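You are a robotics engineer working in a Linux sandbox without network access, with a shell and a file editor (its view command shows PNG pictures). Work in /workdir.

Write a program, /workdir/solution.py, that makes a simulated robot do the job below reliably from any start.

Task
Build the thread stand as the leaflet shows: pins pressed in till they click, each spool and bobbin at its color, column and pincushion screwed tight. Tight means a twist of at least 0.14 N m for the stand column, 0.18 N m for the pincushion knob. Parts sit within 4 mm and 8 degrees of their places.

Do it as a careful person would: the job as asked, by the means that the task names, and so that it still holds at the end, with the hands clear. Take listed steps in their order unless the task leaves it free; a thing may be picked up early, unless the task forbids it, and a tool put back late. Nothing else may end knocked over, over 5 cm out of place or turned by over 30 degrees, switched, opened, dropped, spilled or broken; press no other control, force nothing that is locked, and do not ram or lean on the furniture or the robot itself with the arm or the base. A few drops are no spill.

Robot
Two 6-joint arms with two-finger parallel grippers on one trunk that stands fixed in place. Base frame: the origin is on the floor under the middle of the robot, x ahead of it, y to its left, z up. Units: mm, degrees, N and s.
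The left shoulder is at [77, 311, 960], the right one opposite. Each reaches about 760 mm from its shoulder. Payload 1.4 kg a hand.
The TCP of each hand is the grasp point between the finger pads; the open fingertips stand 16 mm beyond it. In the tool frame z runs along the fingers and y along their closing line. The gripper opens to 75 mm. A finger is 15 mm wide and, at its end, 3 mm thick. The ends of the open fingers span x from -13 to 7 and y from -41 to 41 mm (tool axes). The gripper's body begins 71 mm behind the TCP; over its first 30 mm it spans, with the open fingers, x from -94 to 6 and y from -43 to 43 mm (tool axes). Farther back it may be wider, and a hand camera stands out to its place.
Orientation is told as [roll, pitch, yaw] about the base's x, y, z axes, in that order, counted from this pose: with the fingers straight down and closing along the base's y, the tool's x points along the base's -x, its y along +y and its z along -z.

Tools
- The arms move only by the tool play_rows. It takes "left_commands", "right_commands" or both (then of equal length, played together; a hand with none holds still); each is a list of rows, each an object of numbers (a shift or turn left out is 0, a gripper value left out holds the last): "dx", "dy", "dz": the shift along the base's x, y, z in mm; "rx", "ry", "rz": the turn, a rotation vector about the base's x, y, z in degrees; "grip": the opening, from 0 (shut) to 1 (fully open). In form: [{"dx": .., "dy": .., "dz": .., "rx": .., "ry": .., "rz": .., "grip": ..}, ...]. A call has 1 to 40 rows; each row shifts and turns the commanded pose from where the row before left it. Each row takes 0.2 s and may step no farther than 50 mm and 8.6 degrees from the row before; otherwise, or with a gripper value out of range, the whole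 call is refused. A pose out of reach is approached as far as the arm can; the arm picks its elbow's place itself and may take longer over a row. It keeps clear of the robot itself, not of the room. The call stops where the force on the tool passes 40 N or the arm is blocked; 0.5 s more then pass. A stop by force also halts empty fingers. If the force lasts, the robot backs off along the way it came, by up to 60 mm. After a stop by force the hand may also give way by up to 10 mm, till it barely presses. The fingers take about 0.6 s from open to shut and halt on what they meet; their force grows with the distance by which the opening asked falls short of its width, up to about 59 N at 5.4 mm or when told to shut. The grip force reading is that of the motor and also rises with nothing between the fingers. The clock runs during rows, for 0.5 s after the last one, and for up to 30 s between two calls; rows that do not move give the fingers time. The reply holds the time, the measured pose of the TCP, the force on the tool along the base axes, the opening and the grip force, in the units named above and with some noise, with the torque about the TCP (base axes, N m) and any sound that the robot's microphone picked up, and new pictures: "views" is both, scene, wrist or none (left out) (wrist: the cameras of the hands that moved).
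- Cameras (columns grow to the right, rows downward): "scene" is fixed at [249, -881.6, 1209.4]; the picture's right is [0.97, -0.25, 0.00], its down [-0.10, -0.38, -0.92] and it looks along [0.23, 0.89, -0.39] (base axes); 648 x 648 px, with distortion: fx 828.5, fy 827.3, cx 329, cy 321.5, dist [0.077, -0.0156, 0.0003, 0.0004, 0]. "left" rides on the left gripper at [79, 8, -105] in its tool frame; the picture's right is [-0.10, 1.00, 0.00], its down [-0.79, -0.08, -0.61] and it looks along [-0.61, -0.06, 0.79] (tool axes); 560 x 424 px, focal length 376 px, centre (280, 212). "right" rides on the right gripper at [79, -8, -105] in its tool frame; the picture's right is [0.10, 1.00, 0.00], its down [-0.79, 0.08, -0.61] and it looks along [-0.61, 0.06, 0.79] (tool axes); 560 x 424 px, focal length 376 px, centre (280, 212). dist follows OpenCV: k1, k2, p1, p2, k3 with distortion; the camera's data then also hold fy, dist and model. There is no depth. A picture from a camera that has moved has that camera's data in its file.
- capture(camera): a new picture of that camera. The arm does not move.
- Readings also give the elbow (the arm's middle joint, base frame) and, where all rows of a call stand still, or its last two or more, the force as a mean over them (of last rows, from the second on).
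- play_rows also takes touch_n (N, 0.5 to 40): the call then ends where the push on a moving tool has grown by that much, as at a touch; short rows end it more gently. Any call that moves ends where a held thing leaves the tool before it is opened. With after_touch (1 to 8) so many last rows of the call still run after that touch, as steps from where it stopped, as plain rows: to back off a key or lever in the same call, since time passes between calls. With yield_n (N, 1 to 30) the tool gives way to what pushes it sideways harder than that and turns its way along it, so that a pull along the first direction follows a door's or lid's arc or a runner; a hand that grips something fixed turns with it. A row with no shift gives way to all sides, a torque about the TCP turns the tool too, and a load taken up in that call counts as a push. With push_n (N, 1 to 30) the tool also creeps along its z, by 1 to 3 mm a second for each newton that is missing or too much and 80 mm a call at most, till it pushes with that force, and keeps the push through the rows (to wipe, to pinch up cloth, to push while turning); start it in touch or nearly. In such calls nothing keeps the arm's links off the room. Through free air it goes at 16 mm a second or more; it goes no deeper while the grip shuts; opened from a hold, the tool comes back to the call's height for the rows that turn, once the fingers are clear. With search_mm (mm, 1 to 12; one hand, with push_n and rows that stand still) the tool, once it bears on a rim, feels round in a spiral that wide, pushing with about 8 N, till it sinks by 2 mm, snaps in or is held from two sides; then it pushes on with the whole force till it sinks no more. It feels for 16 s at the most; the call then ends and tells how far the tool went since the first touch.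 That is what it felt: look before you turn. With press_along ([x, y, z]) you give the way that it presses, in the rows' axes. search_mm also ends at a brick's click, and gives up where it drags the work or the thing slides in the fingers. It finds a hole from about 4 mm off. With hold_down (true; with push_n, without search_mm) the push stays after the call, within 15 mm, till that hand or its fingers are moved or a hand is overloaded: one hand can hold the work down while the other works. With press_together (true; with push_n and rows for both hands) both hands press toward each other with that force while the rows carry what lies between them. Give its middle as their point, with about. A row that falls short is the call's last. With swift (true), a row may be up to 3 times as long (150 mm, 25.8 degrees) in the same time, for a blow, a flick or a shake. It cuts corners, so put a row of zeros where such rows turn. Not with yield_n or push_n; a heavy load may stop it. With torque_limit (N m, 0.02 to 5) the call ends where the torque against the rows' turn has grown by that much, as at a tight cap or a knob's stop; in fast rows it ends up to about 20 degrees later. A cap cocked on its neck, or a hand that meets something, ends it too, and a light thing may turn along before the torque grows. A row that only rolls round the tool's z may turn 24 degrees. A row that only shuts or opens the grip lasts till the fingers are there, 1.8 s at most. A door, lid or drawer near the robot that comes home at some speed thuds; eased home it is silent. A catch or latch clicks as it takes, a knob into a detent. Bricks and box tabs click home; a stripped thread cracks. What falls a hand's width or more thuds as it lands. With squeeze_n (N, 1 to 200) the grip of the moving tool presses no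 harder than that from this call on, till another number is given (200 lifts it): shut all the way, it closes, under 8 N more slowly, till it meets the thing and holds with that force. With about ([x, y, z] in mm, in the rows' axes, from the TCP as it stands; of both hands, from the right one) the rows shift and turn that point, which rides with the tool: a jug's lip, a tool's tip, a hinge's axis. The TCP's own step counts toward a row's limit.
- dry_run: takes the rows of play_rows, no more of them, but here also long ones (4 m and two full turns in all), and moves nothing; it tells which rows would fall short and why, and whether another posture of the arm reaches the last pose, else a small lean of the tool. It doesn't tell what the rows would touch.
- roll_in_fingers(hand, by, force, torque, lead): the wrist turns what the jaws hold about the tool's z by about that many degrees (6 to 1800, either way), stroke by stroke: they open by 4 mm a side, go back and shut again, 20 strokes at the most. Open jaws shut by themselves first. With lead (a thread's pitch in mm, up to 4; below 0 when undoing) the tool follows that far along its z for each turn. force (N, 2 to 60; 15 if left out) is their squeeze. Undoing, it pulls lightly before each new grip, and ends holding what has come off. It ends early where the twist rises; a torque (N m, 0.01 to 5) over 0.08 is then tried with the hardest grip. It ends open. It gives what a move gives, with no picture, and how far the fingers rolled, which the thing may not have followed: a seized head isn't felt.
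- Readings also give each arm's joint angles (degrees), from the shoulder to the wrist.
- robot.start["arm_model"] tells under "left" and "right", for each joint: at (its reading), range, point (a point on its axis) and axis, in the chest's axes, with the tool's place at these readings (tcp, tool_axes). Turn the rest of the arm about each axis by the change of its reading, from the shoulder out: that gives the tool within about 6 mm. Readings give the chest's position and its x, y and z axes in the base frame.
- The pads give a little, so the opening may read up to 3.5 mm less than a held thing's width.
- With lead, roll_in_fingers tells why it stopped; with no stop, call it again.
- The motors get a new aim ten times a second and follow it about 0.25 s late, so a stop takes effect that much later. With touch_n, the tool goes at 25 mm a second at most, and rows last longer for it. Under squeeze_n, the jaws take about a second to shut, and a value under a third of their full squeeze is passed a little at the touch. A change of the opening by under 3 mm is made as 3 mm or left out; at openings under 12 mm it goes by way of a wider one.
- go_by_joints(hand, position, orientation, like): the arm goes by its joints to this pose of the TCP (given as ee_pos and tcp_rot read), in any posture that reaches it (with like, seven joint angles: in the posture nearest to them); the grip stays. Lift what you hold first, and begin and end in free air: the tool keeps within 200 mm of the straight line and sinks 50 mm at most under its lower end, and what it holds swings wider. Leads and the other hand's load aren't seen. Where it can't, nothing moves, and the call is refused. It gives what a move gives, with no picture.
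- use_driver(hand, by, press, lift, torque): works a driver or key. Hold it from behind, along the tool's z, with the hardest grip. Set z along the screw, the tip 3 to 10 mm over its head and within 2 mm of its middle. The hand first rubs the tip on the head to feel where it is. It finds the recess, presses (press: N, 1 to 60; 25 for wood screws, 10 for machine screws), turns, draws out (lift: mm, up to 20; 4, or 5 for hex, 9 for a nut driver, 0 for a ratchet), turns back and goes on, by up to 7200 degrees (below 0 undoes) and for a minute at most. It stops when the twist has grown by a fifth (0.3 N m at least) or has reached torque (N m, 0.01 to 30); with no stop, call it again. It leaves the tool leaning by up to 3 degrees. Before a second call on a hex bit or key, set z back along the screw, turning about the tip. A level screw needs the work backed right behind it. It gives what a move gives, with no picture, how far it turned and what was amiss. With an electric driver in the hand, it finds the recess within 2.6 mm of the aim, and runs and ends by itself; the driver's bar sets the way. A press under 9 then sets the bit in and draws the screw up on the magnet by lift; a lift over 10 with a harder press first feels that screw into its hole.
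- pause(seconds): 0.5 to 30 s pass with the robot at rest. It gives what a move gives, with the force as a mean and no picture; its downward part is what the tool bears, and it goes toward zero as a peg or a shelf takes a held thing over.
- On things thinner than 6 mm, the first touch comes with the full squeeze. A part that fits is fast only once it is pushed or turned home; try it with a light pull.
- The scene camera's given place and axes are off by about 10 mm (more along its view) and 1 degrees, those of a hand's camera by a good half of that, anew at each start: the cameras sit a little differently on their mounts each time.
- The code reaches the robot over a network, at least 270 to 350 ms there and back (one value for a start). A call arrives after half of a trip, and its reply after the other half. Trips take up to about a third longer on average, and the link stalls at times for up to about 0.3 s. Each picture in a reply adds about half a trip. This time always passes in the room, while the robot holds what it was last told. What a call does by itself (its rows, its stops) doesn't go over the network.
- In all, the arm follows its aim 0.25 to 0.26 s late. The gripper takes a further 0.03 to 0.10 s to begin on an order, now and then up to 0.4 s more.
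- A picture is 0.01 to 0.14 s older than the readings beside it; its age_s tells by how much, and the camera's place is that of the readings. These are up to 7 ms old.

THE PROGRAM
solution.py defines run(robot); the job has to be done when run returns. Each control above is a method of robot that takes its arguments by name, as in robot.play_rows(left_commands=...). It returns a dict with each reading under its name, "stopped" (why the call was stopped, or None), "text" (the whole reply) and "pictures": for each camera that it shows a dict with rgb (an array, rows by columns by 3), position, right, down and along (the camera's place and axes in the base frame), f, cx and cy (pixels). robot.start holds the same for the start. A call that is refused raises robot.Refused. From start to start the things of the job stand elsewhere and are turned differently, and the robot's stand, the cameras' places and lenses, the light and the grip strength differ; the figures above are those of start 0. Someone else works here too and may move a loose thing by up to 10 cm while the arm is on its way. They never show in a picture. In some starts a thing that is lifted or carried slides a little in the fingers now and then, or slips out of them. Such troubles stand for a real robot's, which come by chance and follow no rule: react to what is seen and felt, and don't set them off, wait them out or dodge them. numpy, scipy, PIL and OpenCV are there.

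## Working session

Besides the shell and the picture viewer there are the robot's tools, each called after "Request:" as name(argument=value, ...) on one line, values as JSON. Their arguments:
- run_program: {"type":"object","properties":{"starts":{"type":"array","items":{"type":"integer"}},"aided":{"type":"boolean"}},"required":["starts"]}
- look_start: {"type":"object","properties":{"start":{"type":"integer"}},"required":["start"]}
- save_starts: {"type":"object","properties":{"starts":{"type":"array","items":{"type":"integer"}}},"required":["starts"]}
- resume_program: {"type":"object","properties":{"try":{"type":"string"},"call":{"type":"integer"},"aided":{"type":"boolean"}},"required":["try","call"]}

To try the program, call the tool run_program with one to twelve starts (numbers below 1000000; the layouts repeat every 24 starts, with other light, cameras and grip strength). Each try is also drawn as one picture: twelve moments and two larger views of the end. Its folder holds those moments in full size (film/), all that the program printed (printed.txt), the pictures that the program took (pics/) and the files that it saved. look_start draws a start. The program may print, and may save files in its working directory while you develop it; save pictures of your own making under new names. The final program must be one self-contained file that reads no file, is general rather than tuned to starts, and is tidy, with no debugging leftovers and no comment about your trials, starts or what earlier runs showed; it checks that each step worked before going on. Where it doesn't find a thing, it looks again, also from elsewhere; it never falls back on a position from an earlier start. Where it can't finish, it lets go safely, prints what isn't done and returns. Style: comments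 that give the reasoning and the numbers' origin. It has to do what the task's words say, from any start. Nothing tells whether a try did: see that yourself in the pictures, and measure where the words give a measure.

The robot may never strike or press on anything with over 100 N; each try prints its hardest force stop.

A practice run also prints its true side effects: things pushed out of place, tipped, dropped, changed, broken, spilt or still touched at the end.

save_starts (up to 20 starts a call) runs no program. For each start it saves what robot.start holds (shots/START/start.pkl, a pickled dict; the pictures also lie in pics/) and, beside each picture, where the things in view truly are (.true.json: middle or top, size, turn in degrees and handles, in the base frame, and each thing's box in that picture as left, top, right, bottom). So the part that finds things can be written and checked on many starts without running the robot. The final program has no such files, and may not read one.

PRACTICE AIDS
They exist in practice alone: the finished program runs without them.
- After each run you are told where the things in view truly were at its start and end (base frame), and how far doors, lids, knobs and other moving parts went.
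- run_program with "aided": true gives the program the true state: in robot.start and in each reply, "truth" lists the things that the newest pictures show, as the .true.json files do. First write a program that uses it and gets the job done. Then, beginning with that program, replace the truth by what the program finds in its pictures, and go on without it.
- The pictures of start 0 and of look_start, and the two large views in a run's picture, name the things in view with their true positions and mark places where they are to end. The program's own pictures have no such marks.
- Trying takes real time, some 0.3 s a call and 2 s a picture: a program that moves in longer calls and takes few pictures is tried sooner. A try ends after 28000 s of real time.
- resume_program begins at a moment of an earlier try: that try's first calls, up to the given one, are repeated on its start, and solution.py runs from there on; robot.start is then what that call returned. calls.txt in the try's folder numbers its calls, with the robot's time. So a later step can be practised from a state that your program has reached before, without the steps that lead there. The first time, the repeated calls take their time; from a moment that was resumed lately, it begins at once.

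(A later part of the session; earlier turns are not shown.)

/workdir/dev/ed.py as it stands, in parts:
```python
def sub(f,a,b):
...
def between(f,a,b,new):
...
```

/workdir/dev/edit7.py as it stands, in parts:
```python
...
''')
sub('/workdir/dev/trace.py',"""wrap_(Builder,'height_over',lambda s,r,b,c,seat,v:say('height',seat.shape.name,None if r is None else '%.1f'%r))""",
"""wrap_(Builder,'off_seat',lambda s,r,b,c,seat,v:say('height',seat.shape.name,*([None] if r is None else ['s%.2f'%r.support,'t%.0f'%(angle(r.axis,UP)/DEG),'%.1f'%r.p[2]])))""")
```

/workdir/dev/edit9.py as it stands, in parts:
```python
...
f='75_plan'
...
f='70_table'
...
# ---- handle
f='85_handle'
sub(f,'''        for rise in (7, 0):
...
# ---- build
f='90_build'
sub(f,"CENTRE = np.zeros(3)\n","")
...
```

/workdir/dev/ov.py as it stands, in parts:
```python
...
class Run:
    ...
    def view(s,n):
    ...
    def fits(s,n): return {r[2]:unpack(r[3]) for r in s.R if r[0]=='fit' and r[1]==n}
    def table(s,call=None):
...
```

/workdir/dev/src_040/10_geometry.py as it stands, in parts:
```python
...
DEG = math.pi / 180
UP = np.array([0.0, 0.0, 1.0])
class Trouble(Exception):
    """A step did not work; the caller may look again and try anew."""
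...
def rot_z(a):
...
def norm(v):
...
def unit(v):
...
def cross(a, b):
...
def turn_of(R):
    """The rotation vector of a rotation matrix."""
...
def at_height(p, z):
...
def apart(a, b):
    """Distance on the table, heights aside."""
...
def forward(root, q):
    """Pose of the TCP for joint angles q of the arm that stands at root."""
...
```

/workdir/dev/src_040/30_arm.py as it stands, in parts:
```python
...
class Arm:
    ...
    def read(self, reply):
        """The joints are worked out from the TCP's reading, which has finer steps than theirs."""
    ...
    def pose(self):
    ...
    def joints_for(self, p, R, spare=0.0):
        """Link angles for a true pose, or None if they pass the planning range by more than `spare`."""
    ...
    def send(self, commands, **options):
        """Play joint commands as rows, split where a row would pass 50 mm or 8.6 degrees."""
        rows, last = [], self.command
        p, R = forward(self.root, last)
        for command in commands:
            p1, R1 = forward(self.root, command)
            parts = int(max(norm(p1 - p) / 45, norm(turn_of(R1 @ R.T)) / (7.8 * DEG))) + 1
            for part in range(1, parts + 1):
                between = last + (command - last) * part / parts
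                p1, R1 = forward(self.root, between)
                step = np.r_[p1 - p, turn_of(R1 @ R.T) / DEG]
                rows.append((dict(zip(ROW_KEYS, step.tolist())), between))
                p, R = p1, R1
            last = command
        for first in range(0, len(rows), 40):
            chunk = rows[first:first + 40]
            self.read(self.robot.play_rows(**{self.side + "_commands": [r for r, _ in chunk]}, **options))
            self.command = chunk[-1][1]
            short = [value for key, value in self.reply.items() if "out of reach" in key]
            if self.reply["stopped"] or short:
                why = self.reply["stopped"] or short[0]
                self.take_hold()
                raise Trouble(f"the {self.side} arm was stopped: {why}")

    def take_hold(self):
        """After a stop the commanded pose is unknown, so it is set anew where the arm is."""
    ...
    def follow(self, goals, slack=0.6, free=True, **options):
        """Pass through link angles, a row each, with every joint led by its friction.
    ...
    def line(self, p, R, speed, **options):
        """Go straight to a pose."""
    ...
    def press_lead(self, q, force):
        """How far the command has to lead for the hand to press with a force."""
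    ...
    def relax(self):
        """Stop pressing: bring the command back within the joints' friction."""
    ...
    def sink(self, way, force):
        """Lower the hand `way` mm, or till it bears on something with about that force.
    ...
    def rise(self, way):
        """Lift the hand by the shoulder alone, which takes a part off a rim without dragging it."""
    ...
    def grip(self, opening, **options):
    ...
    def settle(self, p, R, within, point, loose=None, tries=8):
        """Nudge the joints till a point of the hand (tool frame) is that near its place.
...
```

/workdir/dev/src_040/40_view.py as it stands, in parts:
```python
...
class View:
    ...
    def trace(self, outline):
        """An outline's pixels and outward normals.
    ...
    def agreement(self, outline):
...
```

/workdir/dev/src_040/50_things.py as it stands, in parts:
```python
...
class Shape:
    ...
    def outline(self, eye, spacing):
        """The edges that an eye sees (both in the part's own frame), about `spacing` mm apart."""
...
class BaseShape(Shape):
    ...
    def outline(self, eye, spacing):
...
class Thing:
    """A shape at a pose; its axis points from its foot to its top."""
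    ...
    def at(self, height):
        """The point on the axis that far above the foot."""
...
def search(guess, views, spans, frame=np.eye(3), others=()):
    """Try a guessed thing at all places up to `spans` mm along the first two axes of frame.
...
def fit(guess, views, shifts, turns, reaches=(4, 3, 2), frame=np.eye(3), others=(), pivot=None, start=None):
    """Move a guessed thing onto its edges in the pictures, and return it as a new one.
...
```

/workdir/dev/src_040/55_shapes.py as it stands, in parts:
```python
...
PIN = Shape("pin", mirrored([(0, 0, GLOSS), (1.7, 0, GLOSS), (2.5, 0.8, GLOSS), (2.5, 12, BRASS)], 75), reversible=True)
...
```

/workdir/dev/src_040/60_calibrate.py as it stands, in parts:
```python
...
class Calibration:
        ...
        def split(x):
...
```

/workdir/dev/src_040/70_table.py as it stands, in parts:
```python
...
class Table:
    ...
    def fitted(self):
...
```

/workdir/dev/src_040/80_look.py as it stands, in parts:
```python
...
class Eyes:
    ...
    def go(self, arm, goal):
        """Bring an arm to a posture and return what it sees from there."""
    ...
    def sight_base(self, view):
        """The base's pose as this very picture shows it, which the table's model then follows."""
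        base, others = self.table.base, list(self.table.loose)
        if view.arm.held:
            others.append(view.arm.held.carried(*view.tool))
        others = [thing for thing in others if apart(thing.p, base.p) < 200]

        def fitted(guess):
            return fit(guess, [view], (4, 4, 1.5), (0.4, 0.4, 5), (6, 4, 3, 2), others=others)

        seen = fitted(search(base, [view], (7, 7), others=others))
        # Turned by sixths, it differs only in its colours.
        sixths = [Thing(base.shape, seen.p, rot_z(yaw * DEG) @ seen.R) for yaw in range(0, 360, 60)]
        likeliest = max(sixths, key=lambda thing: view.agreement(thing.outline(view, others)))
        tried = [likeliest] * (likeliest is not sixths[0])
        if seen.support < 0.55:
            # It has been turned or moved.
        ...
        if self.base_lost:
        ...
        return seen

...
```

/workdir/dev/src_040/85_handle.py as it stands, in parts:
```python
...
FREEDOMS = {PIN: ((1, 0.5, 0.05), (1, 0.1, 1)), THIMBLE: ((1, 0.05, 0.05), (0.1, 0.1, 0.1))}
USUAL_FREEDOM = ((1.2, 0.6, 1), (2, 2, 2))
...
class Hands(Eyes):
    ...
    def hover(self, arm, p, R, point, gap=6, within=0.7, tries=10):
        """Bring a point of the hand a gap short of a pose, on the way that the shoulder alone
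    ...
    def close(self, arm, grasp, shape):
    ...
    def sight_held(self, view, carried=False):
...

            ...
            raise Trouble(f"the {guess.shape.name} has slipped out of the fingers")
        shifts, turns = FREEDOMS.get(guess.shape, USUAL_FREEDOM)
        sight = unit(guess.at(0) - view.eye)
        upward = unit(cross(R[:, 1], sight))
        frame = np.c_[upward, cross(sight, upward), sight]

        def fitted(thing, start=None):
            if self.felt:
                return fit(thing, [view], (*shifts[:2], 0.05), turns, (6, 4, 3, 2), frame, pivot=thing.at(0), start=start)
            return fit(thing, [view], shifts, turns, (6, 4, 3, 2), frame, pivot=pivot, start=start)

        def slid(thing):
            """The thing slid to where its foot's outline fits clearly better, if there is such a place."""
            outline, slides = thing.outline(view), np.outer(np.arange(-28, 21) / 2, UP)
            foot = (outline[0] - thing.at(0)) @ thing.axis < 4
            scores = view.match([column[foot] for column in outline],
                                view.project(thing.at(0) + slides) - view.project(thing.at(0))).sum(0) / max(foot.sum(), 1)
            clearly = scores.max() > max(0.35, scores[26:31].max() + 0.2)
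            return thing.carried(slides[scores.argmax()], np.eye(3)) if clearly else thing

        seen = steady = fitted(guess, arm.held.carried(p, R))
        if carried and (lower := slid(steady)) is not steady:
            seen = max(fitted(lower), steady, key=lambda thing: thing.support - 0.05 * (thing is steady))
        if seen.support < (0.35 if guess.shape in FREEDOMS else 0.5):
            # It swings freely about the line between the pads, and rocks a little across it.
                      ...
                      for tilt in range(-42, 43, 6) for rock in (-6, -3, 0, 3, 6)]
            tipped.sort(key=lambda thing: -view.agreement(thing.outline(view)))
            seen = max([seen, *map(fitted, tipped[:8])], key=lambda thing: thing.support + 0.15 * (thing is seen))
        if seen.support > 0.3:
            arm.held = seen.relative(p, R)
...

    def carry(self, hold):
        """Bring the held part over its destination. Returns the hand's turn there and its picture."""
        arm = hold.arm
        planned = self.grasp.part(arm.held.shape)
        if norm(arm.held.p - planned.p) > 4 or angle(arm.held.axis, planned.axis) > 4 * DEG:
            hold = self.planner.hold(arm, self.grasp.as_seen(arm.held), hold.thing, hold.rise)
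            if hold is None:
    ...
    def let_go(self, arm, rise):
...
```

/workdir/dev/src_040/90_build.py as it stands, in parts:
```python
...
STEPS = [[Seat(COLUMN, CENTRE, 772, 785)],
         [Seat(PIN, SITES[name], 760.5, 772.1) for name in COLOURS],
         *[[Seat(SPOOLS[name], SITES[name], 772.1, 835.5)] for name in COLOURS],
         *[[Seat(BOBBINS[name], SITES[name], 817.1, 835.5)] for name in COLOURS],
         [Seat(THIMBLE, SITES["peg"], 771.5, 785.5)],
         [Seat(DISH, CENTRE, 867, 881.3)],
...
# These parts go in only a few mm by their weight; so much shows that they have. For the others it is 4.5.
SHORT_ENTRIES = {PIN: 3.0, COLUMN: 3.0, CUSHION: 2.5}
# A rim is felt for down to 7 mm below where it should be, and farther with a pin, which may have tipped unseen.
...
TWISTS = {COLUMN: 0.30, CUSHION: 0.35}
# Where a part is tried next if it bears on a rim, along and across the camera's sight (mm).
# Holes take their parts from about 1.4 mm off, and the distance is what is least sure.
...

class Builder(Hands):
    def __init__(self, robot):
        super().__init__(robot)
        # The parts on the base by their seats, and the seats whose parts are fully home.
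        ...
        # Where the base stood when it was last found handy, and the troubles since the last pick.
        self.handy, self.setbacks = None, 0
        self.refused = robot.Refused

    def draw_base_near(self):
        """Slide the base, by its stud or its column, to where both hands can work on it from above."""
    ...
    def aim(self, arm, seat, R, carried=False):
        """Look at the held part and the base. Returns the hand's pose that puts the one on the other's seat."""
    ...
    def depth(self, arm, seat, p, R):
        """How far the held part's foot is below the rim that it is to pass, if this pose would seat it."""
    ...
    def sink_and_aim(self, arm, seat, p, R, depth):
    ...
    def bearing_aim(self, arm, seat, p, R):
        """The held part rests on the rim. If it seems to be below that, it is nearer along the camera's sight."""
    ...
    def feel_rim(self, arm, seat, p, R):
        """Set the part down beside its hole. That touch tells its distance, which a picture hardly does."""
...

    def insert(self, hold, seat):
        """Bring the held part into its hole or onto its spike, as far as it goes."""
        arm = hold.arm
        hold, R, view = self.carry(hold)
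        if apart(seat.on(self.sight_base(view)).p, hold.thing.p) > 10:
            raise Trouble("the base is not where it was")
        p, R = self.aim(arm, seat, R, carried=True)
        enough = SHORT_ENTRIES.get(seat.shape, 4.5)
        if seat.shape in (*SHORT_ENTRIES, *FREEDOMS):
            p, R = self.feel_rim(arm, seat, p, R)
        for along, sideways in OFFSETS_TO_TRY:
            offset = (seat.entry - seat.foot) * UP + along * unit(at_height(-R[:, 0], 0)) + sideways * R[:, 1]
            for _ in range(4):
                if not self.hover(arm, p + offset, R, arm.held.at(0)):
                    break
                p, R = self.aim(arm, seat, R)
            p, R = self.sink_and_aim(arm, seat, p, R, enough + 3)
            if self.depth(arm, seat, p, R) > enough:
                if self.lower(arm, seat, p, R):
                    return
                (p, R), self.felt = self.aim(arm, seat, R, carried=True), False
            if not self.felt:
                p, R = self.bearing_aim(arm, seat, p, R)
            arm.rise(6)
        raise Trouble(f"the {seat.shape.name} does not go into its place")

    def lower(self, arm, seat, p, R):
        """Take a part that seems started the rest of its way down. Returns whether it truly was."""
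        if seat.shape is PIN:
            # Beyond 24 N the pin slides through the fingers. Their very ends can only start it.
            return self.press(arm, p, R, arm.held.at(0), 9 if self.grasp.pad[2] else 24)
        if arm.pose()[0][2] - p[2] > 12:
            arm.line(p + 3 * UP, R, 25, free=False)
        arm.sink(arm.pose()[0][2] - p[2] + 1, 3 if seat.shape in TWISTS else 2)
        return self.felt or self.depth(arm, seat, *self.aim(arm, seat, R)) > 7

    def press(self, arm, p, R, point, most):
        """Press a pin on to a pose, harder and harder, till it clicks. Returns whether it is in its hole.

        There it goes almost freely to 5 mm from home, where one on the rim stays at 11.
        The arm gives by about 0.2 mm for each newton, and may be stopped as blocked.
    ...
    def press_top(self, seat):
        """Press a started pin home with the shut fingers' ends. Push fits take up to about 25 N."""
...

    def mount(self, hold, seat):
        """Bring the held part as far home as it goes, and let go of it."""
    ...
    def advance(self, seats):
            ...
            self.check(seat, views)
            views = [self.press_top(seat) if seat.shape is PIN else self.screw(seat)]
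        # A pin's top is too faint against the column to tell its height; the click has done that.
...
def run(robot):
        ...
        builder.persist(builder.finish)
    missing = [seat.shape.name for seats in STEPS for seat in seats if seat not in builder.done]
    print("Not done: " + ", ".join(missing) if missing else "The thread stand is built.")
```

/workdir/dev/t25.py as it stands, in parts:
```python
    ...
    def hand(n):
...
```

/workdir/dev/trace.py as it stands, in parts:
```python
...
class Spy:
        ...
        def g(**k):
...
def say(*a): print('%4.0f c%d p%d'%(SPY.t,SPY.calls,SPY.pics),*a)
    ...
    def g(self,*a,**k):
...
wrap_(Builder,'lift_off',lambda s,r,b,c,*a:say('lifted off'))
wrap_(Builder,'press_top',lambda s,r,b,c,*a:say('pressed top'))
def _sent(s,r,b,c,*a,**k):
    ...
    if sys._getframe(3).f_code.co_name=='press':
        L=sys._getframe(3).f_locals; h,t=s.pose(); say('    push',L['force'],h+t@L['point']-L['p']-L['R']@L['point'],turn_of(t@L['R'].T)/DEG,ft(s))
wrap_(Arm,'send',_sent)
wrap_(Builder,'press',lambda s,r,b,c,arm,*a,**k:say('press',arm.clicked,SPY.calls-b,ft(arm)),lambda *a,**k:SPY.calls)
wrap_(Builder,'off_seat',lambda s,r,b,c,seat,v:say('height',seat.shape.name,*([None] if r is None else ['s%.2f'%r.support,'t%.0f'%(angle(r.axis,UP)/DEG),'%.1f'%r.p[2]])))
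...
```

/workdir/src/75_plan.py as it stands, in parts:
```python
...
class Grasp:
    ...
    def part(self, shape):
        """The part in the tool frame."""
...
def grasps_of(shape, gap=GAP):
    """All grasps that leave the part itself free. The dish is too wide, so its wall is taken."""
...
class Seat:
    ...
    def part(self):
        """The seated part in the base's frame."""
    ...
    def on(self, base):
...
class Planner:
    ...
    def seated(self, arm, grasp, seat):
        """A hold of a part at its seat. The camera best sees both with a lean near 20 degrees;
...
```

```bash
cd /workdir; python - <<'E'
import re,glob,numpy as np
rows=[]
for d in sorted(glob.glob('runs/040_*')):
    L=open(d+'/out.txt').read().split('\n'); cur=[];dep=None
    for l in L:
        m=re.search(r'depth (-?[\d.]+)',l)
        if m: dep=float(m.group(1))
        m=re.search(r'push (\d+) \[(.*?)\] \[(.*?)\]',l)
        if m: cur.append((int(m.group(1)),[float(x) for x in m.group(2).split()]))
        m=re.search(r' press (True|False)',l)
        if m:
            print(d[-3:],m.group(1)[0],'d0 %4.1f'%dep,' '.join('%4.1f'%(11.6-v[2]-.18*f) for f,v in cur),'| side %.1f'%max([np.hypot(*v[:2]) for f,v in cur]+[0])); cur=[]
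E
```

```text
131 T d0  4.4 13.2 12.8 | side 2.0
131 T d0  4.5  6.7  7.9 10.3 | side 1.7
131 T d0  3.7  5.8  6.8  6.8 10.7  8.7 | side 0.9
131 T d0  4.0  5.9  6.4  7.0 10.6  9.3 | side 1.2
131 T d0  3.7 12.4 11.9 | side 1.7
132 T d0  4.0  7.4  7.5  8.9 12.8 10.2 | side 2.3
132 T d0  6.5 11.9 11.1 | side 1.3
132 T d0  5.5  6.7  6.8  7.7 11.6  9.7 | side 3.3
132 T d0  4.5  7.2  7.1  7.6 11.9  9.6 | side 2.1
132 T d0  4.0  6.8  6.7  7.3 11.3  9.0 | side 2.0
133 T d0  4.6  8.3  9.0 10.5 14.5 12.0 | side 1.8
133 T d0  4.1  9.5 10.4 14.2 11.9 | side 2.0
133 T d0  4.1  9.2 12.5 11.4 | side 1.3
133 T d0  3.9  8.9 10.6  9.3 | side 1.7
133 T d0  4.2  8.0 10.9 10.1 | side 1.9
134 F d0  6.5  6.7  6.4 | side 6.5
134 T d0  3.4  5.6  9.4  7.8 | side 1.6
134 T d0  3.4 11.1  9.9 | side 1.6
134 T d0  4.6  4.3  4.8  5.9 10.0  7.0 | side 2.6
134 T d0  3.3  5.8  6.1 10.8  7.9 | side 1.6
134 F d0  3.1  3.7  6.2  6.9  5.0 | side 2.2
134 F d0  3.1  7.3  8.0  7.9  7.5  7.3  7.2  8.5  9.5 12.3 12.9  4.1 | side 10.3
134 F d0  3.1  8.3  9.2  9.0  8.7  8.7  8.6  9.8 10.9 13.9 13.7  5.0 | side 6.6
134 F d0  3.1  8.0  7.7 | side 5.8
135 T d0  5.7 10.0  8.9 | side 0.9
135 T d0  3.4  6.7 11.2  9.7 | side 1.3
135 T d0  4.0 11.3 10.3 | side 1.7
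135 T d0  3.5  6.0 10.7  9.6 | side 1.4
135 T d0  4.5 10.2  9.6 | side 2.4
140 T d0  3.8  6.5  8.4 12.8 10.7 | side 2.1
140 T d0  3.5  6.8 10.5  9.1 | side 1.5
140 T d0  3.7  6.9 10.3  9.3 | side 1.5
140 T d0  5.9 11.2 10.5 | side 0.9
140 F d0  4.4  4.5  4.8  5.0  5.3  5.7  6.3  9.5 13.6 -99.7 | side 100.6
140 F d0  3.1  2.8  3.0  3.2  3.3  3.6 -0.1 | side 1.8
140 T d0  3.3 11.4 10.7 | side 0.9
142 T d0  3.8 13.3 12.5 | side 0.7
142 F d0  3.0  6.0  4.8 | side 8.1
142 T d0  5.0  7.0  8.0  8.8 13.3  9.8 | side 6.3
142 T d0  3.6  3.8  4.6  5.6 10.7  7.1 | side 5.8
142 T d0  4.4  4.1  4.9  5.3 10.8  6.8 | side 6.4
142 T d0  3.0  5.0  6.0 10.7  7.7 | side 2.1
144 F d0  3.1  2.7  2.8  2.8  2.6  2.6 -0.2 | side 1.7
144 T d0  3.8  8.7  8.3 | side 2.2
144 T d0  4.6  5.0  5.3 10.0  8.1 | side 1.8
144 T d0  4.5  5.1  5.7  9.9  8.4 | side 2.4
144 T d0  4.6  8.5 11.6 10.9 | side 2.3
144 T d0  4.2  7.7  7.5 12.3 11.1 | side 2.0
147 T d0  3.3  6.4 10.2  8.9 | side 0.9
147 T d0  3.3 10.4  9.7 | side 0.8
147 T d0  4.5  4.9  6.0 10.0  8.6 | side 2.3
147 T d0  3.5 10.1  9.5 | side 1.3
147 T d0  4.3  4.2  5.1  9.7  8.3 | side 2.3
149 T d0  4.2  4.8 10.2  8.5 | side 1.6
149 T d0  4.1  7.7  9.3 13.5 10.9 | side 2.2
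149 T d0  4.3  8.5 13.5 11.8 | side 1.8
149 T d0  4.3  8.4 12.3 11.2 | side 2.4
149 F d0  5.5  5.9  7.0  7.9  4.9 | side 3.8
149 F d0  5.5  8.4  8.0  8.0  7.8  7.4  8.5  8.3 10.4 11.9 11.9  3.2 | side 6.0
149 F d0  5.5  8.2  7.7  7.8  7.5  7.4  7.5  8.6  8.6 12.1 11.9  3.4 | side 6.0
149 F d0  5.5  8.1  7.9  7.8  7.7  7.6  7.3  8.2  8.4 12.1 12.0  3.2 | side 4.0
150 T d0  3.8 13.8 12.4 | side 1.4
150 T d0  4.1  7.5 10.4 13.7 11.2 | side 1.4
150 T d0  3.5  5.9  6.9 11.4  9.3 | side 1.1
150 T d0  3.8 11.4 10.3 | side 0.8
150 T d0  4.7  5.1  6.1  6.6 10.7  8.2 | side 1.8
151 T d0  3.7  4.5  6.0 10.9  9.2 | side 1.5
151 T d0  3.5  6.7 10.4  9.5 | side 2.2
151 F d0  6.6  5.1  4.8 | side 6.4
```

```bash
cd /workdir/dev; python t24.py $(cd ../runs; ls -d 040_*) | awk '{printf "%s:%s%s ", $6, $NF, ($10=="None"?"":"("$10")")} END{print ""}' | fold -w 200
```

```text
-0.3:-(0.0) -0.2:-(0.0) -0.2:-(0.0) -0.2:-(0.0) -0.1:- -0.1:-(0.0) -0.0:- -0.0:-(0.0) 0.1:-(1.0) 0.1:noclick(0.0) 0.1:-(0.0) 0.1:-(0.0) 0.2:- 0.3:- 0.4:-(0.0) 0.5:-(1.0) 0.8:- 0.9:- 1.1:-(1.0) 1.3:-(2
.0) 1.4:- 1.6:-(2.0) 1.8:-(2.0) 1.8:-(2.0) 1.9:-(2.0) 2.3:- 2.5:noclick 2.5:- 2.7:- 2.8:- 2.8:- 2.9:- 2.9:- 3.1:-(4.0) 3.2:noclick 3.3:- 3.5:snap 3.5:- 3.5:-(4.0) 3.6:-(4.0) 3.7:snap(3.0) 3.8:snap(4.0
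) 3.8:-(4.0) 3.9:noclick(4.0) 4.0:snap(4.0) 4.1:snap(4.0) 4.2:snap 4.3:snap(5.0) 4.3:snap(4.0) 4.4:snap 4.4:snap(4.0) 4.4:snap(4.0) 4.4:snap(5.0) 4.4:snap 4.5:snap(5.0) 4.5:noclick(4.0) 4.5:snap(5.0) 
4.6:snap(5.0) 4.7:snap(4.0) 4.7:snap(5.0) 4.8:snap(5.0) 4.8:snap 4.8:snap 4.9:snap(3.0) 4.9:snap 5.0:snap(5.0) 5.0:snap 5.0:snap 5.1:snap(4.0) 5.1:snap(4.0) 5.2:snap(3.0) 5.2:snap(6.0) 5.2:noclick(5.0
) 5.2:snap 5.2:snap(5.0) 5.3:snap(4.0) 5.3:snap(2.0) 5.4:snap(4.0) 5.6:snap 5.7:snap 5.7:snap(5.0) 5.9:snap 5.9:snap(3.0) 5.9:snap(6.0) 5.9:snap 5.9:snap(6.0) 6.0:snap(6.0) 6.1:snap 6.2:snap 6.3:snap 
6.3:snap(6.0) 6.3:snap(6.0) 6.3:snap 6.4:snap 6.4:snap(6.0) 6.4:noclick(6.0) 6.4:snap(7.0) 6.6:noclick(7.0) 6.7:snap(6.0) 6.7:snap(7.0) 6.7:snap(6.0) 
```

```bash
cd /workdir/dev; cat > t26.py <<'E'
from ov import *
import time
r=Run('040_start149')
for n in range(56,70):
    F=r.fits(n)
    if 'base' not in F: continue
    v=r.view(n); b=F['base']; t0=time.time()
    others=[F['held']] if 'held' in F else []
    sc=[(round(v.agreement(Thing(b.shape,b.p,rot_z(y*DEG)@b.R).outline(v,others))),y) for y in range(-30,30,5)]
    y=max(sc)[1]; f=fit(Thing(b.shape,b.p,rot_z(y*DEG)@b.R),[v],(4,4,1.5),(.4,.4,5),(6,4,3,2),others=others)
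    print(n,'s%.2f e%.0f'%(b.support,b.evidence),[s for s,_ in sc],y,'-> s%.2f e%.0f'%(f.support,f.evidence),'%.2fs'%(time.time()-t0))
import re
S=[float(m) for d in glob.glob('../runs/040_*') for m in re.findall(r'  base .* s([\d.]+) e',open(d+'/out.txt').read())]
print(len(S),np.percentile(S,[1,5,10,25,50,75]))
E
python t26.py
```

```text
56 s0.80 e169 [52, 54, 56, 64, 66, 76, 150, 77, 67, 68, 59, 58] 0 -> s0.80 e170 0.05s
57 s0.84 e178 [58, 60, 61, 67, 70, 79, 152, 78, 68, 68, 62, 58] 0 -> s0.85 e179 0.05s
58 s0.86 e176 [62, 63, 61, 64, 66, 78, 148, 76, 65, 63, 59, 58] 0 -> s0.85 e175 0.05s
59 s0.58 e98 [56, 56, 58, 62, 113, 68, 60, 58, 55, 54, 54, 54] -10 -> s0.86 e145 0.05s
65 s0.55 e47 [28, 30, 31, 53, 32, 30, 31, 29, 29, 29, 30, 30] -15 -> s0.75 e67 0.05s
66 s0.76 e71 [21, 21, 20, 24, 27, 29, 58, 31, 29, 26, 24, 25] 0 -> s0.76 e71 0.04s
67 s0.82 e180 [39, 39, 41, 45, 50, 58, 134, 55, 46, 41, 36, 35] 0 -> s0.82 e180 0.04s
68 s0.78 e124 [23, 24, 23, 25, 28, 28, 91, 31, 26, 24, 24, 24] 0 -> s0.77 e123 0.04s
2515 [0.56 0.6  0.62 0.67 0.71 0.78]
```

```bash
cd /workdir/dev; cat ed.py; cat > e1.py <<'E'
from ed import *
# --- arm: a command that leads too far is forgotten
sub('30_arm','''            short = [value for key, value in self.reply.items() if "out of reach" in key]
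            if self.reply["stopped"] or short:
                why = self.reply["stopped"] or short[0]
                self.take_hold()
                raise Trouble(f"the {self.side} arm was stopped: {why}")
''','''            if why := self.stopped():
                self.take_hold()
                raise Trouble(f"the {self.side} arm was stopped: {why}")

    def stopped(self):
        """Why the robot no longer follows the command, if it does not."""
        short = [value for key, value in self.reply.items() if "out of reach" in key]
        # It drops a command that leads the hand by about 150 mm or 20 degrees.
        (p, R), (p1, R1) = forward(self.root, self.motors), forward(self.root, self.command)
        strained = norm(p1 - p) > 135 or norm(turn_of(R1 @ R.T)) > 18 * DEG
        return self.reply["stopped"] or next(iter(short), strained and "it can press no harder")
''')
# --- base: look at nearby turns too
between('80_look','''        seen = fitted(search(base, [view], (7, 7), others=others))''','''        if seen.support < 0.55:''','''        def likeliest(yaws):
            turned = [Thing(base.shape, seen.p, rot_z(yaw * DEG) @ seen.R) for yaw in (0, *yaws)]
            best = max(turned, key=lambda thing: view.agreement(thing.outline(view, others)))
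            return [best] * (best is not turned[0])

        seen = fitted(search(base, [view], (7, 7), others=others))
        # A tight thread may have taken it along a little. Turned by sixths, it differs only in its colours.
        seen = max([seen, *map(fitted, likeliest(range(-30, 31, 3)))], key=merit)
        tried = likeliest(range(60, 360, 60))
''')
E
grep -n "def between" -A8 ed.py
```

```text
def sub(f,a,b):
    f='/workdir/src/'+f.removesuffix('.py')+'.py' if '/' not in f else f; s=open(f).read(); assert s.count(a)>=1,(f,a); open(f,'w').write(s.replace(a,b))
def between(f,a,b,new):
    f='/workdir/src/'+f.removesuffix('.py')+'.py' if '/' not in f else f; s=open(f).read(); i=s.index(a); j=s.index(b,i) if b else len(s); open(f,'w').write(s[:i]+new+s[j:])
3:def between(f,a,b,new):
4-    f='/workdir/src/'+f.removesuffix('.py')+'.py' if '/' not in f else f; s=open(f).read(); i=s.index(a); j=s.index(b,i) if b else len(s); open(f,'w').write(s[:i]+new+s[j:])
```

```bash
cd /workdir/runs; for d in 03[4-9]_* 040_*; do awk -v d=$d '/=====/{cur=$5" "$6} /SLID/{ $1=""; $2=""; print d, cur, $0}' $d/out.txt; done | sed 's/start//; s/  */ /g' | cut -c1-130 | head -70; python - <<'E'
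import re,glob,numpy as np,collections
S=collections.defaultdict(list)
for d in glob.glob('040_*'):
    for l in open(d+'/out.txt'):
        if '=====' in l: cur=(l.split() or ['x'])[-1]
        m=re.search(r'held d.* s([\d.]+) e(\d+)',l)
        if m: S[cur].append((float(m[1]),int(m[2])))
for k,v in S.items(): v=np.array(v); print(k,len(v),np.percentile(v[:,0],[2,10,50]).round(2),np.percentile(v[:,1],[2,10,50]))
E
```

```text
035_56 thimble p40 held d [-1.2 -0. -1.5] turn [-0. 0. 0.] s0.51 e18 SLID w 15.6
036_105 dish p290 held d [2.9 0.2 0.9] turn [ 2. 1.2 -0.2] s0.89 e181 SLID w 3.1
036_68 pin p80 held d [4.3 0.3 3.3] turn [-0.8 0. 0.6] s0.93 e50 SLID w 3.8
036_68 pin p87 held d [4.3 0.4 4.2] turn [-0.4 0. 0.3] s0.88 e50 SLID w 3.8
036_71 purple spool p168 held d [-2.5 0.1 -2.1] turn [ 0.3 -0.2 -0.1] s0.63 e142 SLID w 25.9
036_76 red spool p123 held d [-2. 0.1 -2.4] turn [ 0.1 -0.1 -0.1] s0.49 e110 SLID w 26.0
036_80 blue spool p153 held d [-2.7 0.1 -2.9] turn [-0. -0.1 0. ] s0.70 e155 SLID w 26.2
036_88 purple spool p178 held d [-1.3 0. -3. ] turn [-0. 0. 0.] s0.70 e146 SLID w 26.0
036_88 dish p266 held d [ 1.7 -0.3 3.2] turn [ 3. 0.3 -0.3] s0.90 e193 SLID w 3.1
038_100 pin p140 held d [ 9.3 -0.7 13.6] turn [ 0.4 42. 1.7] s0.88 e2 SLID w 3.6
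038_100 thimble p354 held d [ 0.3 -0.1 1.4] turn [-0. 0. -0.] s0.49 e18 SLID w 16.6
038_110 red spool p245 held d [1.2 0. 2.3] turn [-0. -0.6 0. ] s0.58 e135 SLID w 25.8
038_110 green spool p264 held d [-1.6 -0. -1.5] turn [ 0. -0.1 -0. ] s0.59 e142 SLID w 26.4
038_118 pin p64 held d [ 7. -0.2 9. ] turn [-0.1 0. 0.1] s0.75 e52 SLID w 3.7
038_118 pin p65 held d [-3.8 0. -6.3] turn [-0.1 0. 0.1] s0.78 e49 SLID w 3.7
038_118 pin p230 held d [-1.6 2.1 1.7] turn [-1.9 -5.9 2.1] s0.52 e29 SLID w 3.7
038_118 pin p231 held d [-14.6 -1.6 1.1] turn [ 2.4 -30. 0. ] s0.66 e31 SLID w 3.7
038_118 green spool p289 held d [3.5 0. 1.6] turn [-0.4 1.8 0.2] s0.49 e115 SLID w 25.9
038_118 purple spool p310 held d [-3.2 -0.1 -3.9] turn [ 0.4 -0.1 -0.2] s0.55 e124 SLID w 26.3
038_118 green bobbin p328 held d [-2.2 0. -3.2] turn [-1.5 0.8 0.5] s0.62 e60 SLID w 20.0
038_118 dish p529 held d [1.7 0. 2.1] turn [-2.1 -0.3 0.2] s0.80 e171 SLID w 3.3
038_129 pin p162 held d [-3.3 -0.1 -8.9] turn [-0.4 -0. 0.2] s0.82 e30 SLID w 3.8
038_98 pin p168 held d [11.6 -1.7 9.9] turn [ 1.8 0.1 -1.7] s0.66 e39 SLID w 3.7
040_131 green spool p141 held d [-1.4 0.2 -2.5] turn [ 0.2 -0.1 -0. ] s0.63 e129 SLID w 26.0
040_132 red spool p128 held d [-2.9 -0. -4. ] turn [ 0.1 -0.4 -0. ] s0.68 e155 SLID w 26.0
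040_132 yellow spool p139 held d [-1.3 0. -2.8] turn [ 0.1 -0.5 -0. ] s0.65 e140 SLID w 26.0
040_133 dish p247 held d [2.7 0. 1.5] turn [-2.2 -0.4 0.3] s0.85 e173 SLID w 3.2
040_134 pin p80 held d [-4.9 -0. -5.4] turn [ 0. 0. -0.] s0.81 e28 SLID w 3.8
040_134 pin p85 held d [-2.1 -0.3 -2.1] turn [ 0.2 0. -0.3] s0.83 e27 SLID w 3.8
040_134 green spool p287 held d [-3.2 0.1 -1.7] turn [-0.2 -0.7 0.1] s0.55 e114 SLID w 26.3
040_134 blue spool p389 held d [ 4.7 0. 11.3] turn [-0.2 0.7 0.1] s0.66 e147 SLID w 26.0
040_135 purple spool p182 held d [-3.4 -0. -1.3] turn [-0. -0.8 0. ] s0.55 e126 SLID w 26.4
040_140 pin p147 held d [-1.9 -0.2 -6.9] turn [-0.6 0. 0.3] s0.92 e33 SLID w 4.0
040_140 pin p182 held d [-3.8 0.6 -3.2] turn [ 0.7 -0. -0.5] s0.92 e28 SLID w 3.8
040_140 dish p355 held d [ 1.7 -0.2 -2.3] turn [ 0.8 -1.3 -0.1] s0.81 e167 SLID w 3.4
040_142 pin p99 held d [3.6 0. 4.4] turn [ 0.1 0. -0.1] s0.76 e35 SLID w 3.6
040_142 red spool p164 held d [1.8 0.2 1.1] turn [-0.2 0.1 0.2] s0.54 e124 SLID w 25.9
040_142 red spool p165 held d [ 2.9 -0.1 4.2] turn [ 0.1 0.2 -0.1] s0.56 e130 SLID w 26.0
040_142 blue spool p196 held d [1.2 0. 3.4] turn [ 0. -0.4 -0. ] s0.50 e113 SLID w 26.0
040_144 pin p71 held d [-3. 0.4 -3.6] turn [ 0.5 -0. -0.4] s0.89 e35 SLID w 3.7
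040_144 dish p301 held d [ 1.3 -0.7 2.4] turn [3.4 0.6 0.7] s0.87 e173 SLID w 3.9
040_149 pin p66 held d [-14.1 -0.1 2.5] turn [ -2.7 -35.9 1.6] s0.31 e8 SLID w 3.9
040_150 red spool p128 held d [-1.5 0.1 -2.2] turn [ 0.2 -0.1 -0.1] s0.70 e149 SLID w 26.2
040_150 yellow spool p138 held d [-1.2 0.1 -2.4] turn [-0.1 -0.1 0. ] s0.56 e116 SLID w 25.9
040_150 dish p257 held d [0.7 0.5 1.8] turn [-3.1 1. -0. ] s0.84 e180 SLID w 3.8
column 104 [0.51 0.54 0.65] [36. 38. 44.]
pin 564 [0.48 0.61 0.82] [16. 23. 36.]
spool 500 [0.43 0.45 0.52] [ 91.98  95.   116.  ]
bobbin 341 [0.36 0.51 0.65] [41.8 49.  61. ]
thimble 81 [0.36 0.45 0.52] [15. 16. 20.]
dish 53 [0.75 0.78 0.86] [160.04 165.2  177.  ]
pincushion 83 [0.45 0.5  0.63] [56.64 60.   70.  ]
```

```bash
cd /workdir/dev; cat >> e1.py <<'E'
# --- held parts
between('85_handle','''        shifts, turns = FREEDOMS.get(guess.shape, USUAL_FREEDOM)''','''        def slid(thing):''','''        shifts, turns = FREEDOMS.get(guess.shape, USUAL_FREEDOM)
        if self.felt:
            # A touch has told the distance, and a pin's height too: in a picture the hole's edge passes for its foot.
            shifts = (0.05 if guess.shape is PIN else shifts[0], shifts[1], 0.05)
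        sight = unit(guess.at(0) - view.eye)
        upward = unit(cross(R[:, 1], sight))
        frame = np.c_[upward, cross(sight, upward), sight]
        others = [part for part in self.table.fitted() if apart(part.p, guess.at(0)) > 20]

        def fitted(thing, start=None):
            return fit(thing, [view], shifts, turns, (6, 4, 3, 2), frame, others,
                       thing.at(0) if self.felt else pivot, start)

        def clearly_better(margin, things):
            """The best fit of some poses, if it beats the one so far and shows more than a scrap of the outline."""
            return max([seen, *(thing for thing in map(fitted, things) if thing.evidence > 15)],
                       key=lambda thing: thing.support + margin * (thing is seen))

''')
sub('85_handle','''thing.outline(view), np.outer(''','''thing.outline(view, others), np.outer(''')
sub('85_handle','''            seen = max(fitted(lower), steady, key=lambda thing: thing.support - 0.05 * (thing is steady))
''','''            seen = clearly_better(-0.05, [lower])
''')
sub('85_handle','''            tipped.sort(key=lambda thing: -view.agreement(thing.outline(view)))
            seen = max([seen, *map(fitted, tipped[:8])], key=lambda thing: thing.support + 0.15 * (thing is seen))
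''','''            tipped.sort(key=lambda thing: -view.agreement(thing.outline(view, others)))
            seen = clearly_better(0.15, tipped[:8])
''')
sub('85_handle','''        def clearly_better(margin, things):
            """The best fit of some poses, if it beats the one so far and shows more than a scrap of the outline."""
''','''        def best_of(things, margin):
            """The fit so far, unless another beats it by a margin and shows more than a scrap of the outline."""
''')
sub('85_handle','clearly_better(-0.05, [lower])','best_of([lower], -0.05)')
sub('85_handle','clearly_better(0.15, tipped[:8])','best_of(tipped[:8], 0.15)')
# --- inserting
sub('90_build','''SHORT_ENTRIES = {PIN: 3.0,''','''SHORT_ENTRIES = {PIN: 1.5,''')
between('90_build','''# Where a part is tried next''','''

class Builder''','''# Where a part is tried next if it bears on a rim, along and across the camera's sight (mm). Holes take
# their parts from about 1.4 mm off, and the distance is what is least sure. Each round starts
# afresh, since the touches of the last one may have shifted the part in the fingers.
ROUNDS = [[(0, 0), (0, 0), (1.7, 0), (-1.7, 0)], [(0, 0), (0, 1.5), (0, -1.5)], [(0, 0), (3.2, 0), (-3.2, 0)]]
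# A pin's foot is this far below the rim when it is home, and this far where its catch begins.
PIN_HOME, PIN_CATCH = 11.6, 7.6
''')
between('90_build','''    def insert(self''','''    def mount(self''','''    def insert(self, hold, seat):
        """Bring the held part into its hole or onto its spike, as far as it goes."""
        arm = hold.arm
        hold, R, view = self.carry(hold)
        if apart(seat.on(self.sight_base(view)).p, hold.thing.p) > 10:
            raise Trouble("the base is not where it was")
        enough = SHORT_ENTRIES.get(seat.shape, 4.5)
        for offsets in ROUNDS:
            self.felt = False
            p, R = self.aim(arm, seat, R, carried=True)
            if seat.shape in (*SHORT_ENTRIES, *FREEDOMS):
                p, R = self.feel_rim(arm, seat, p, R)
            for along, sideways in offsets:
                offset = (seat.entry - seat.foot) * UP + along * unit(at_height(-R[:, 0], 0)) + sideways * R[:, 1]
                for _ in range(4):
                    if not self.hover(arm, p + offset, R, arm.held.at(0)):
                        break
                    p, R = self.aim(arm, seat, R)
                p, R = self.sink_and_aim(arm, seat, p, R, max(enough, 3) + 3)
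                if self.depth(arm, seat, p, R) > enough:
                    if self.lower(arm, seat, p, R):
                        return
                    if seat.shape is PIN:
                        arm.rise(6 + max(self.depth(arm, seat, p, R), 0))
                        break
                    (p, R), self.felt = self.aim(arm, seat, R, carried=True), False
                if not self.felt:
                    p, R = self.bearing_aim(arm, seat, p, R)
                arm.rise(6)
        raise Trouble(f"the {seat.shape.name} does not go into its place")

    def lower(self, arm, seat, p, R):
        """Take a part that seems started the rest of its way down. Returns whether it truly was."""
        if seat.shape is PIN:
            # Beyond 24 N the pin slides through the fingers. Their very ends can only start it.
            return self.press(arm, arm.held.at(0), self.depth(arm, seat, p, R), 9 if self.grasp.pad[2] else 24)
        if arm.pose()[0][2] - p[2] > 12:
            arm.line(p + 3 * UP, R, 25, free=False)
        arm.sink(arm.pose()[0][2] - p[2] + 1, 3 if seat.shape in TWISTS else 2)
        return self.felt or self.depth(arm, seat, *self.aim(arm, seat, R)) > 7

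    def press(self, arm, foot, depth, most):
        """Press a pin straight down from a depth, harder and harder, till it clicks. Returns whether it is in its hole.

        There it goes almost freely as far as its catch. The arm gives by about 0.18 mm for
        each newton, which the joints read as way gone, and it may be stopped as blocked.
        """
        (p, R), deepest = arm.pose(), depth
        with contextlib.suppress(Trouble):
            for force in range(3, most + 1, 3):
                # An aim far below a pin that sticks would swing the wrist forward and tip the pin.
                goal = PIN_HOME if deepest > 5 else deepest + 5
                if arm.clicked or (q := arm.joints_for(p - (goal - depth) * UP, R, spare=5 * DEG)) is None:
                    break
                arm.follow([q + arm.press_lead(q, -force * UP)], free=False)
                here, turned = arm.pose()
                gone = here + turned @ foot - p - R @ foot
                deepest = max(deepest, depth - gone[2] - 0.18 * force)
                if norm(gone[:2]) > 5 + 0.15 * force or force >= 9 and deepest < min(force / 3 + 2, 6):
                    break
        arm.relax()
        return arm.clicked or deepest > min(force / 3 + 2, 6) and deepest > 5

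    def press_home(self, seat):
        """Take a started pin between the pads anew, each time from another side, till it clicks."""
        self.planner.failed = []
        for _ in range(3):
            holds = [self.planner.seated(arm, grasp, seat)
                     for arm in self.arms for grasp in grasps_of(PIN) if not grasp.pad[2]]
            hold = min(filter(None, holds), key=lambda hold: hold.cost + hold.grasp.cost, default=None)
            if hold is None:
                raise Trouble("the started pin is out of reach")
            arm, grasp, self.grasp = hold.arm, hold.grasp, hold.grasp
            self.planner.failed.append(grasp.hand(hold.thing))
            arm.grip(grasp.opening)
            view = self.go(arm, arm.joints_for(*grasp.hand(hold.thing, hold.rise)))
            p, R = grasp.hand(Thing(PIN, seat.on(self.sight_base(view)).p, hold.thing.R), PIN_HOME - PIN_CATCH)
            arm.line(p, R, 25)
            arm.settle(p, R, within=1.4, point=grasp.pad, tries=6)
            arm.clicked = False
            self.close(arm, grasp, PIN)
            self.press(arm, grasp.part(PIN).at(0), PIN_CATCH, 24)
            self.let_go(arm, hold.rise)
            if arm.clicked:
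                break
        else:
            self.doubts.append("the click of a pin that was pressed three times")
        return arm.view()

''')
sub('90_build','''        arm = hold.arm
        try:
            self.insert(hold, seat)''','''        arm = hold.arm
        arm.clicked = False
        try:
            self.insert(hold, seat)''')
sub('90_build','self.press_top(seat)','self.press_home(seat)')
sub('90_build','''        self.handy, self.setbacks = None, 0
''','''        self.handy, self.setbacks = None, 0
        # What could not be made sure of.
        self.doubts = []
''')
sub('90_build','''    missing = [seat.shape.name for seats in STEPS for seat in seats if seat not in builder.done]
''','''    missing = [seat.shape.name for seats in STEPS for seat in seats if seat not in builder.done] + builder.doubts
''')
sub('/workdir/dev/trace.py',"'press_top',lambda s,r,b,c,*a:say('pressed top')","'press_home',lambda s,r,b,c,*a:say('pressed home')")
sub('/workdir/dev/trace.py',"say('    push',L['force'],h+t@L['point']-L['p']-L['R']@L['point'],","g=h+t@L['foot']-L['p']-L['R']@L['foot']; say('    push',L['force'],'deep %.1f'%(L['depth']-g[2]-.18*L['force']),g[:2],")
sub('/workdir/dev/trace.py',"say('press',arm.clicked,","say('press',arm.clicked,r,")
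E
python e1.py && python build.py trace.py && python lint.py; cat lint.py | head -20; cat build.py; sed -n 1,40p ../src/10_geometry.py
```

```text
once Refused
once say
"""undefined / unused names in solution.py"""
import ast,builtins,symtable,re,sys
s=open('/workdir/solution.py').read(); top=symtable.symtable(s,'s','exec'); G={x.get_name() for x in top.get_symbols() if x.is_assigned() or x.is_imported() or x.is_namespace()}|set(dir(builtins))
def walk(t):
    for x in t.get_symbols():
        if x.is_global() and x.is_referenced() and x.get_name() not in G: print('undefined',x.get_name(),'in',t.get_name())
    for c in t.get_children(): walk(c)
walk(top); T=ast.parse(s); defs={n.name for n in ast.walk(T) if isinstance(n,(ast.FunctionDef,ast.ClassDef))}|{n.attr for n in ast.walk(T) if isinstance(n,ast.Attribute) and isinstance(n.ctx,ast.Store)}
for n in ast.walk(T):
    if isinstance(n,ast.Attribute) and isinstance(n.value,ast.Name) and n.value.id in('self','arm','table','view','builder','hold','seat','grasp') and n.attr not in defs and not n.attr.startswith('__'): print('attr?',n.value.id,n.attr)
core=s[:s.find('import sys,pickle')]
for name in sorted((defs|G)-set(dir(builtins))):
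    if len(re.findall(r'\b'+name+r'\b',core))==1 and name!='run': print('once',name)
"""build.py [tail.py] : src/*.py -> solution.py (with a development tail if given)"""
import glob,sys
s=''.join(open(f).read() for f in sorted(glob.glob('/workdir/src/*.py')))
for t in sys.argv[1:]: s+='\n\n'+open(t).read()
open('/workdir/solution.py','w').write(s); compile(s,'solution.py','exec')
import contextlib
import copy
import functools
import itertools
import math

import cv2
import numpy as np
from scipy.optimize import least_squares
from scipy.spatial.transform import Rotation

# ---------------------------------------------------------------------------
# Geometry. Lengths are in mm and angles in radians. A pose is a pair (p, R).
# ---------------------------------------------------------------------------

DEG = math.pi / 180
UP = np.array([0.0, 0.0, 1.0])


class Trouble(Exception):
    """A step did not work; the caller may look again and try anew."""


def rot_x(a):
    c, s = math.cos(a), math.sin(a)
    return np.array([[1, 0, 0], [0, c, -s], [0, s, c]])


def rot_y(a):
    c, s = math.cos(a), math.sin(a)
    return np.array([[c, 0, s], [0, 1, 0], [-s, 0, c]])


def rot_z(a):
    c, s = math.cos(a), math.sin(a)
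    return np.array([[c, -s, 0], [s, c, 0], [0, 0, 1]])


def norm(v):
    return math.sqrt(float(np.dot(v, v)))
```

```bash
cd /workdir/dev; cat > e2.py <<'E'
from ed import *
between('90_build','''        (p, R), deepest = arm.pose(), depth''','''    def press_home''','''        (p, R), deepest, inside = arm.pose(), depth, False
        with contextlib.suppress(Trouble):
            for force in range(3, most + 1, 3):
                # An aim far below a pin that sticks would swing the wrist forward and tip the pin.
                way = min(deepest + 5, PIN_HOME) - depth
                if arm.clicked or (q := arm.joints_for(p - way * UP, R, spare=5 * DEG)) is None:
                    break
                arm.follow([q + arm.press_lead(q, -force * UP)], free=False)
                here, turned = arm.pose()
                gone = here + turned @ foot - p - R @ foot
                deepest = max(deepest, depth - gone[2] - 0.18 * force)
                # Pressed hard on the rim, a pin creeps through the fingers or skids off.
                inside = deepest > (5 if force < 12 else 6)
                if norm(gone[:2]) > 5 + 0.15 * force or force >= 9 and not inside:
                    break
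        arm.relax()
        return arm.clicked or inside

''')
sub('90_build','''        self.planner.failed = []
        for _ in range(3):''','''        for _ in range(3):''')
E
python e2.py; cd ../runs; grep -n "Trouble\|=====\|STOP\|Giving\|Not done" 040_start134/out.txt | tail -42 | cut -c1-150; echo;  grep -n "Trouble\|=====\|STOP\|Giving\|Not done" 040_start149/out.txt | tail -30 | cut -c1-150
```

```text
456:1312 c580 p165 ===== red spool
564:Trouble: the red spool does not go into its place
565:1658 c815 p199 ===== red spool
664:Trouble: the red spool does not go into its place
665:1900 c979 p229 ===== red spool
752:Trouble: the red spool does not go into its place
753:2120 c1130 p255 ===== red spool
804:2249 c1206 p272 ===== yellow spool
832:2314 c1237 p282 ===== green spool
994:Trouble: the green spool does not go into its place
995:2968 c1706 p333 ===== green spool
1107:3312 c1951 p366 ===== blue spool
1114:Trouble: the blue spool is not where it was
1115:3333 c1959 p371 ===== blue spool
1129:3398 c1983 p384 ===== blue spool
1199:3651 c2157 p406 ===== purple spool
1236:3753 c2219 p419 ===== red bobbin
1255:3822 c2258 p427 STOP stopped in row 4 (left hand): the held thing left the tool; the commanded pose is now the measured one
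1271:Trouble: the red bobbin is not in its place
1272:3848 c2266 p432 ===== red bobbin
1286:3920 c2293 p445 ===== red bobbin
1303:Trouble: the red bobbin has tipped in the fingers
1304:3960 c2312 p453 ===== red bobbin
1357:Trouble: the red bobbin is not in its place
1358:4124 c2422 p469 ===== red bobbin
1365:Trouble: the red bobbin is nowhere to be seen
1366:4240 c2450 p495 ===== red bobbin
1373:Trouble: the red bobbin is nowhere to be seen
1374:4333 c2474 p517 ===== red bobbin
1380:Trouble: the red bobbin is nowhere to be seen
1381:4418 c2496 p537 ===== red bobbin
1388:Trouble: the red bobbin is nowhere to be seen
1389:4512 c2520 p559 ===== red bobbin
1395:Trouble: the red bobbin is nowhere to be seen
1396:4598 c2542 p579 ===== red bobbin
1402:Trouble: the red bobbin is nowhere to be seen
1403:4683 c2564 p599 ===== red bobbin
1410:Trouble: the red bobbin is nowhere to be seen
1411:4774 c2588 p621 ===== red bobbin
1418:Trouble: the red bobbin is nowhere to be seen
1419:Giving up: too much went wrong
1420:Not done: red bobbin, yellow bobbin, green bobbin, blue bobbin, purple bobbin, thimble, dish, pincushion

360:1003 c413 p125 ===== pin
374:1060 c437 p132 ===== pin
469:1252 c544 p146 ===== red spool
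497:1329 c582 p156 ===== yellow spool
528:1392 c612 p167 ===== green spool
556:1448 c638 p177 ===== blue spool
597:1593 c694 p193 ===== purple spool
625:1658 c724 p203 ===== red bobbin
661:1735 c764 p214 ===== yellow bobbin
731:Trouble: the yellow bobbin is not in its place
732:1892 c845 p237 ===== yellow bobbin
737:Trouble: the yellow bobbin is nowhere to be seen
738:2008 c873 p259 ===== yellow bobbin
742:Trouble: the yellow bobbin is nowhere to be seen
743:2092 c893 p275 ===== yellow bobbin
746:Trouble: the yellow bobbin is nowhere to be seen
747:2170 c911 p289 ===== yellow bobbin
751:Trouble: the yellow bobbin is nowhere to be seen
752:2254 c931 p305 ===== yellow bobbin
755:Trouble: the yellow bobbin is nowhere to be seen
756:2330 c949 p319 ===== yellow bobbin
762:Trouble: the yellow bobbin is nowhere to be seen
763:2440 c974 p339 ===== yellow bobbin
768:Trouble: the yellow bobbin is nowhere to be seen
769:2537 c996 p357 ===== yellow bobbin
774:Trouble: the yellow bobbin is nowhere to be seen
775:2630 c1018 p375 ===== yellow bobbin
778:Trouble: the yellow bobbin is nowhere to be seen
779:Giving up: too much went wrong
780:Not done: yellow bobbin, green bobbin, blue bobbin, purple bobbin, thimble, dish, pincushion
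```

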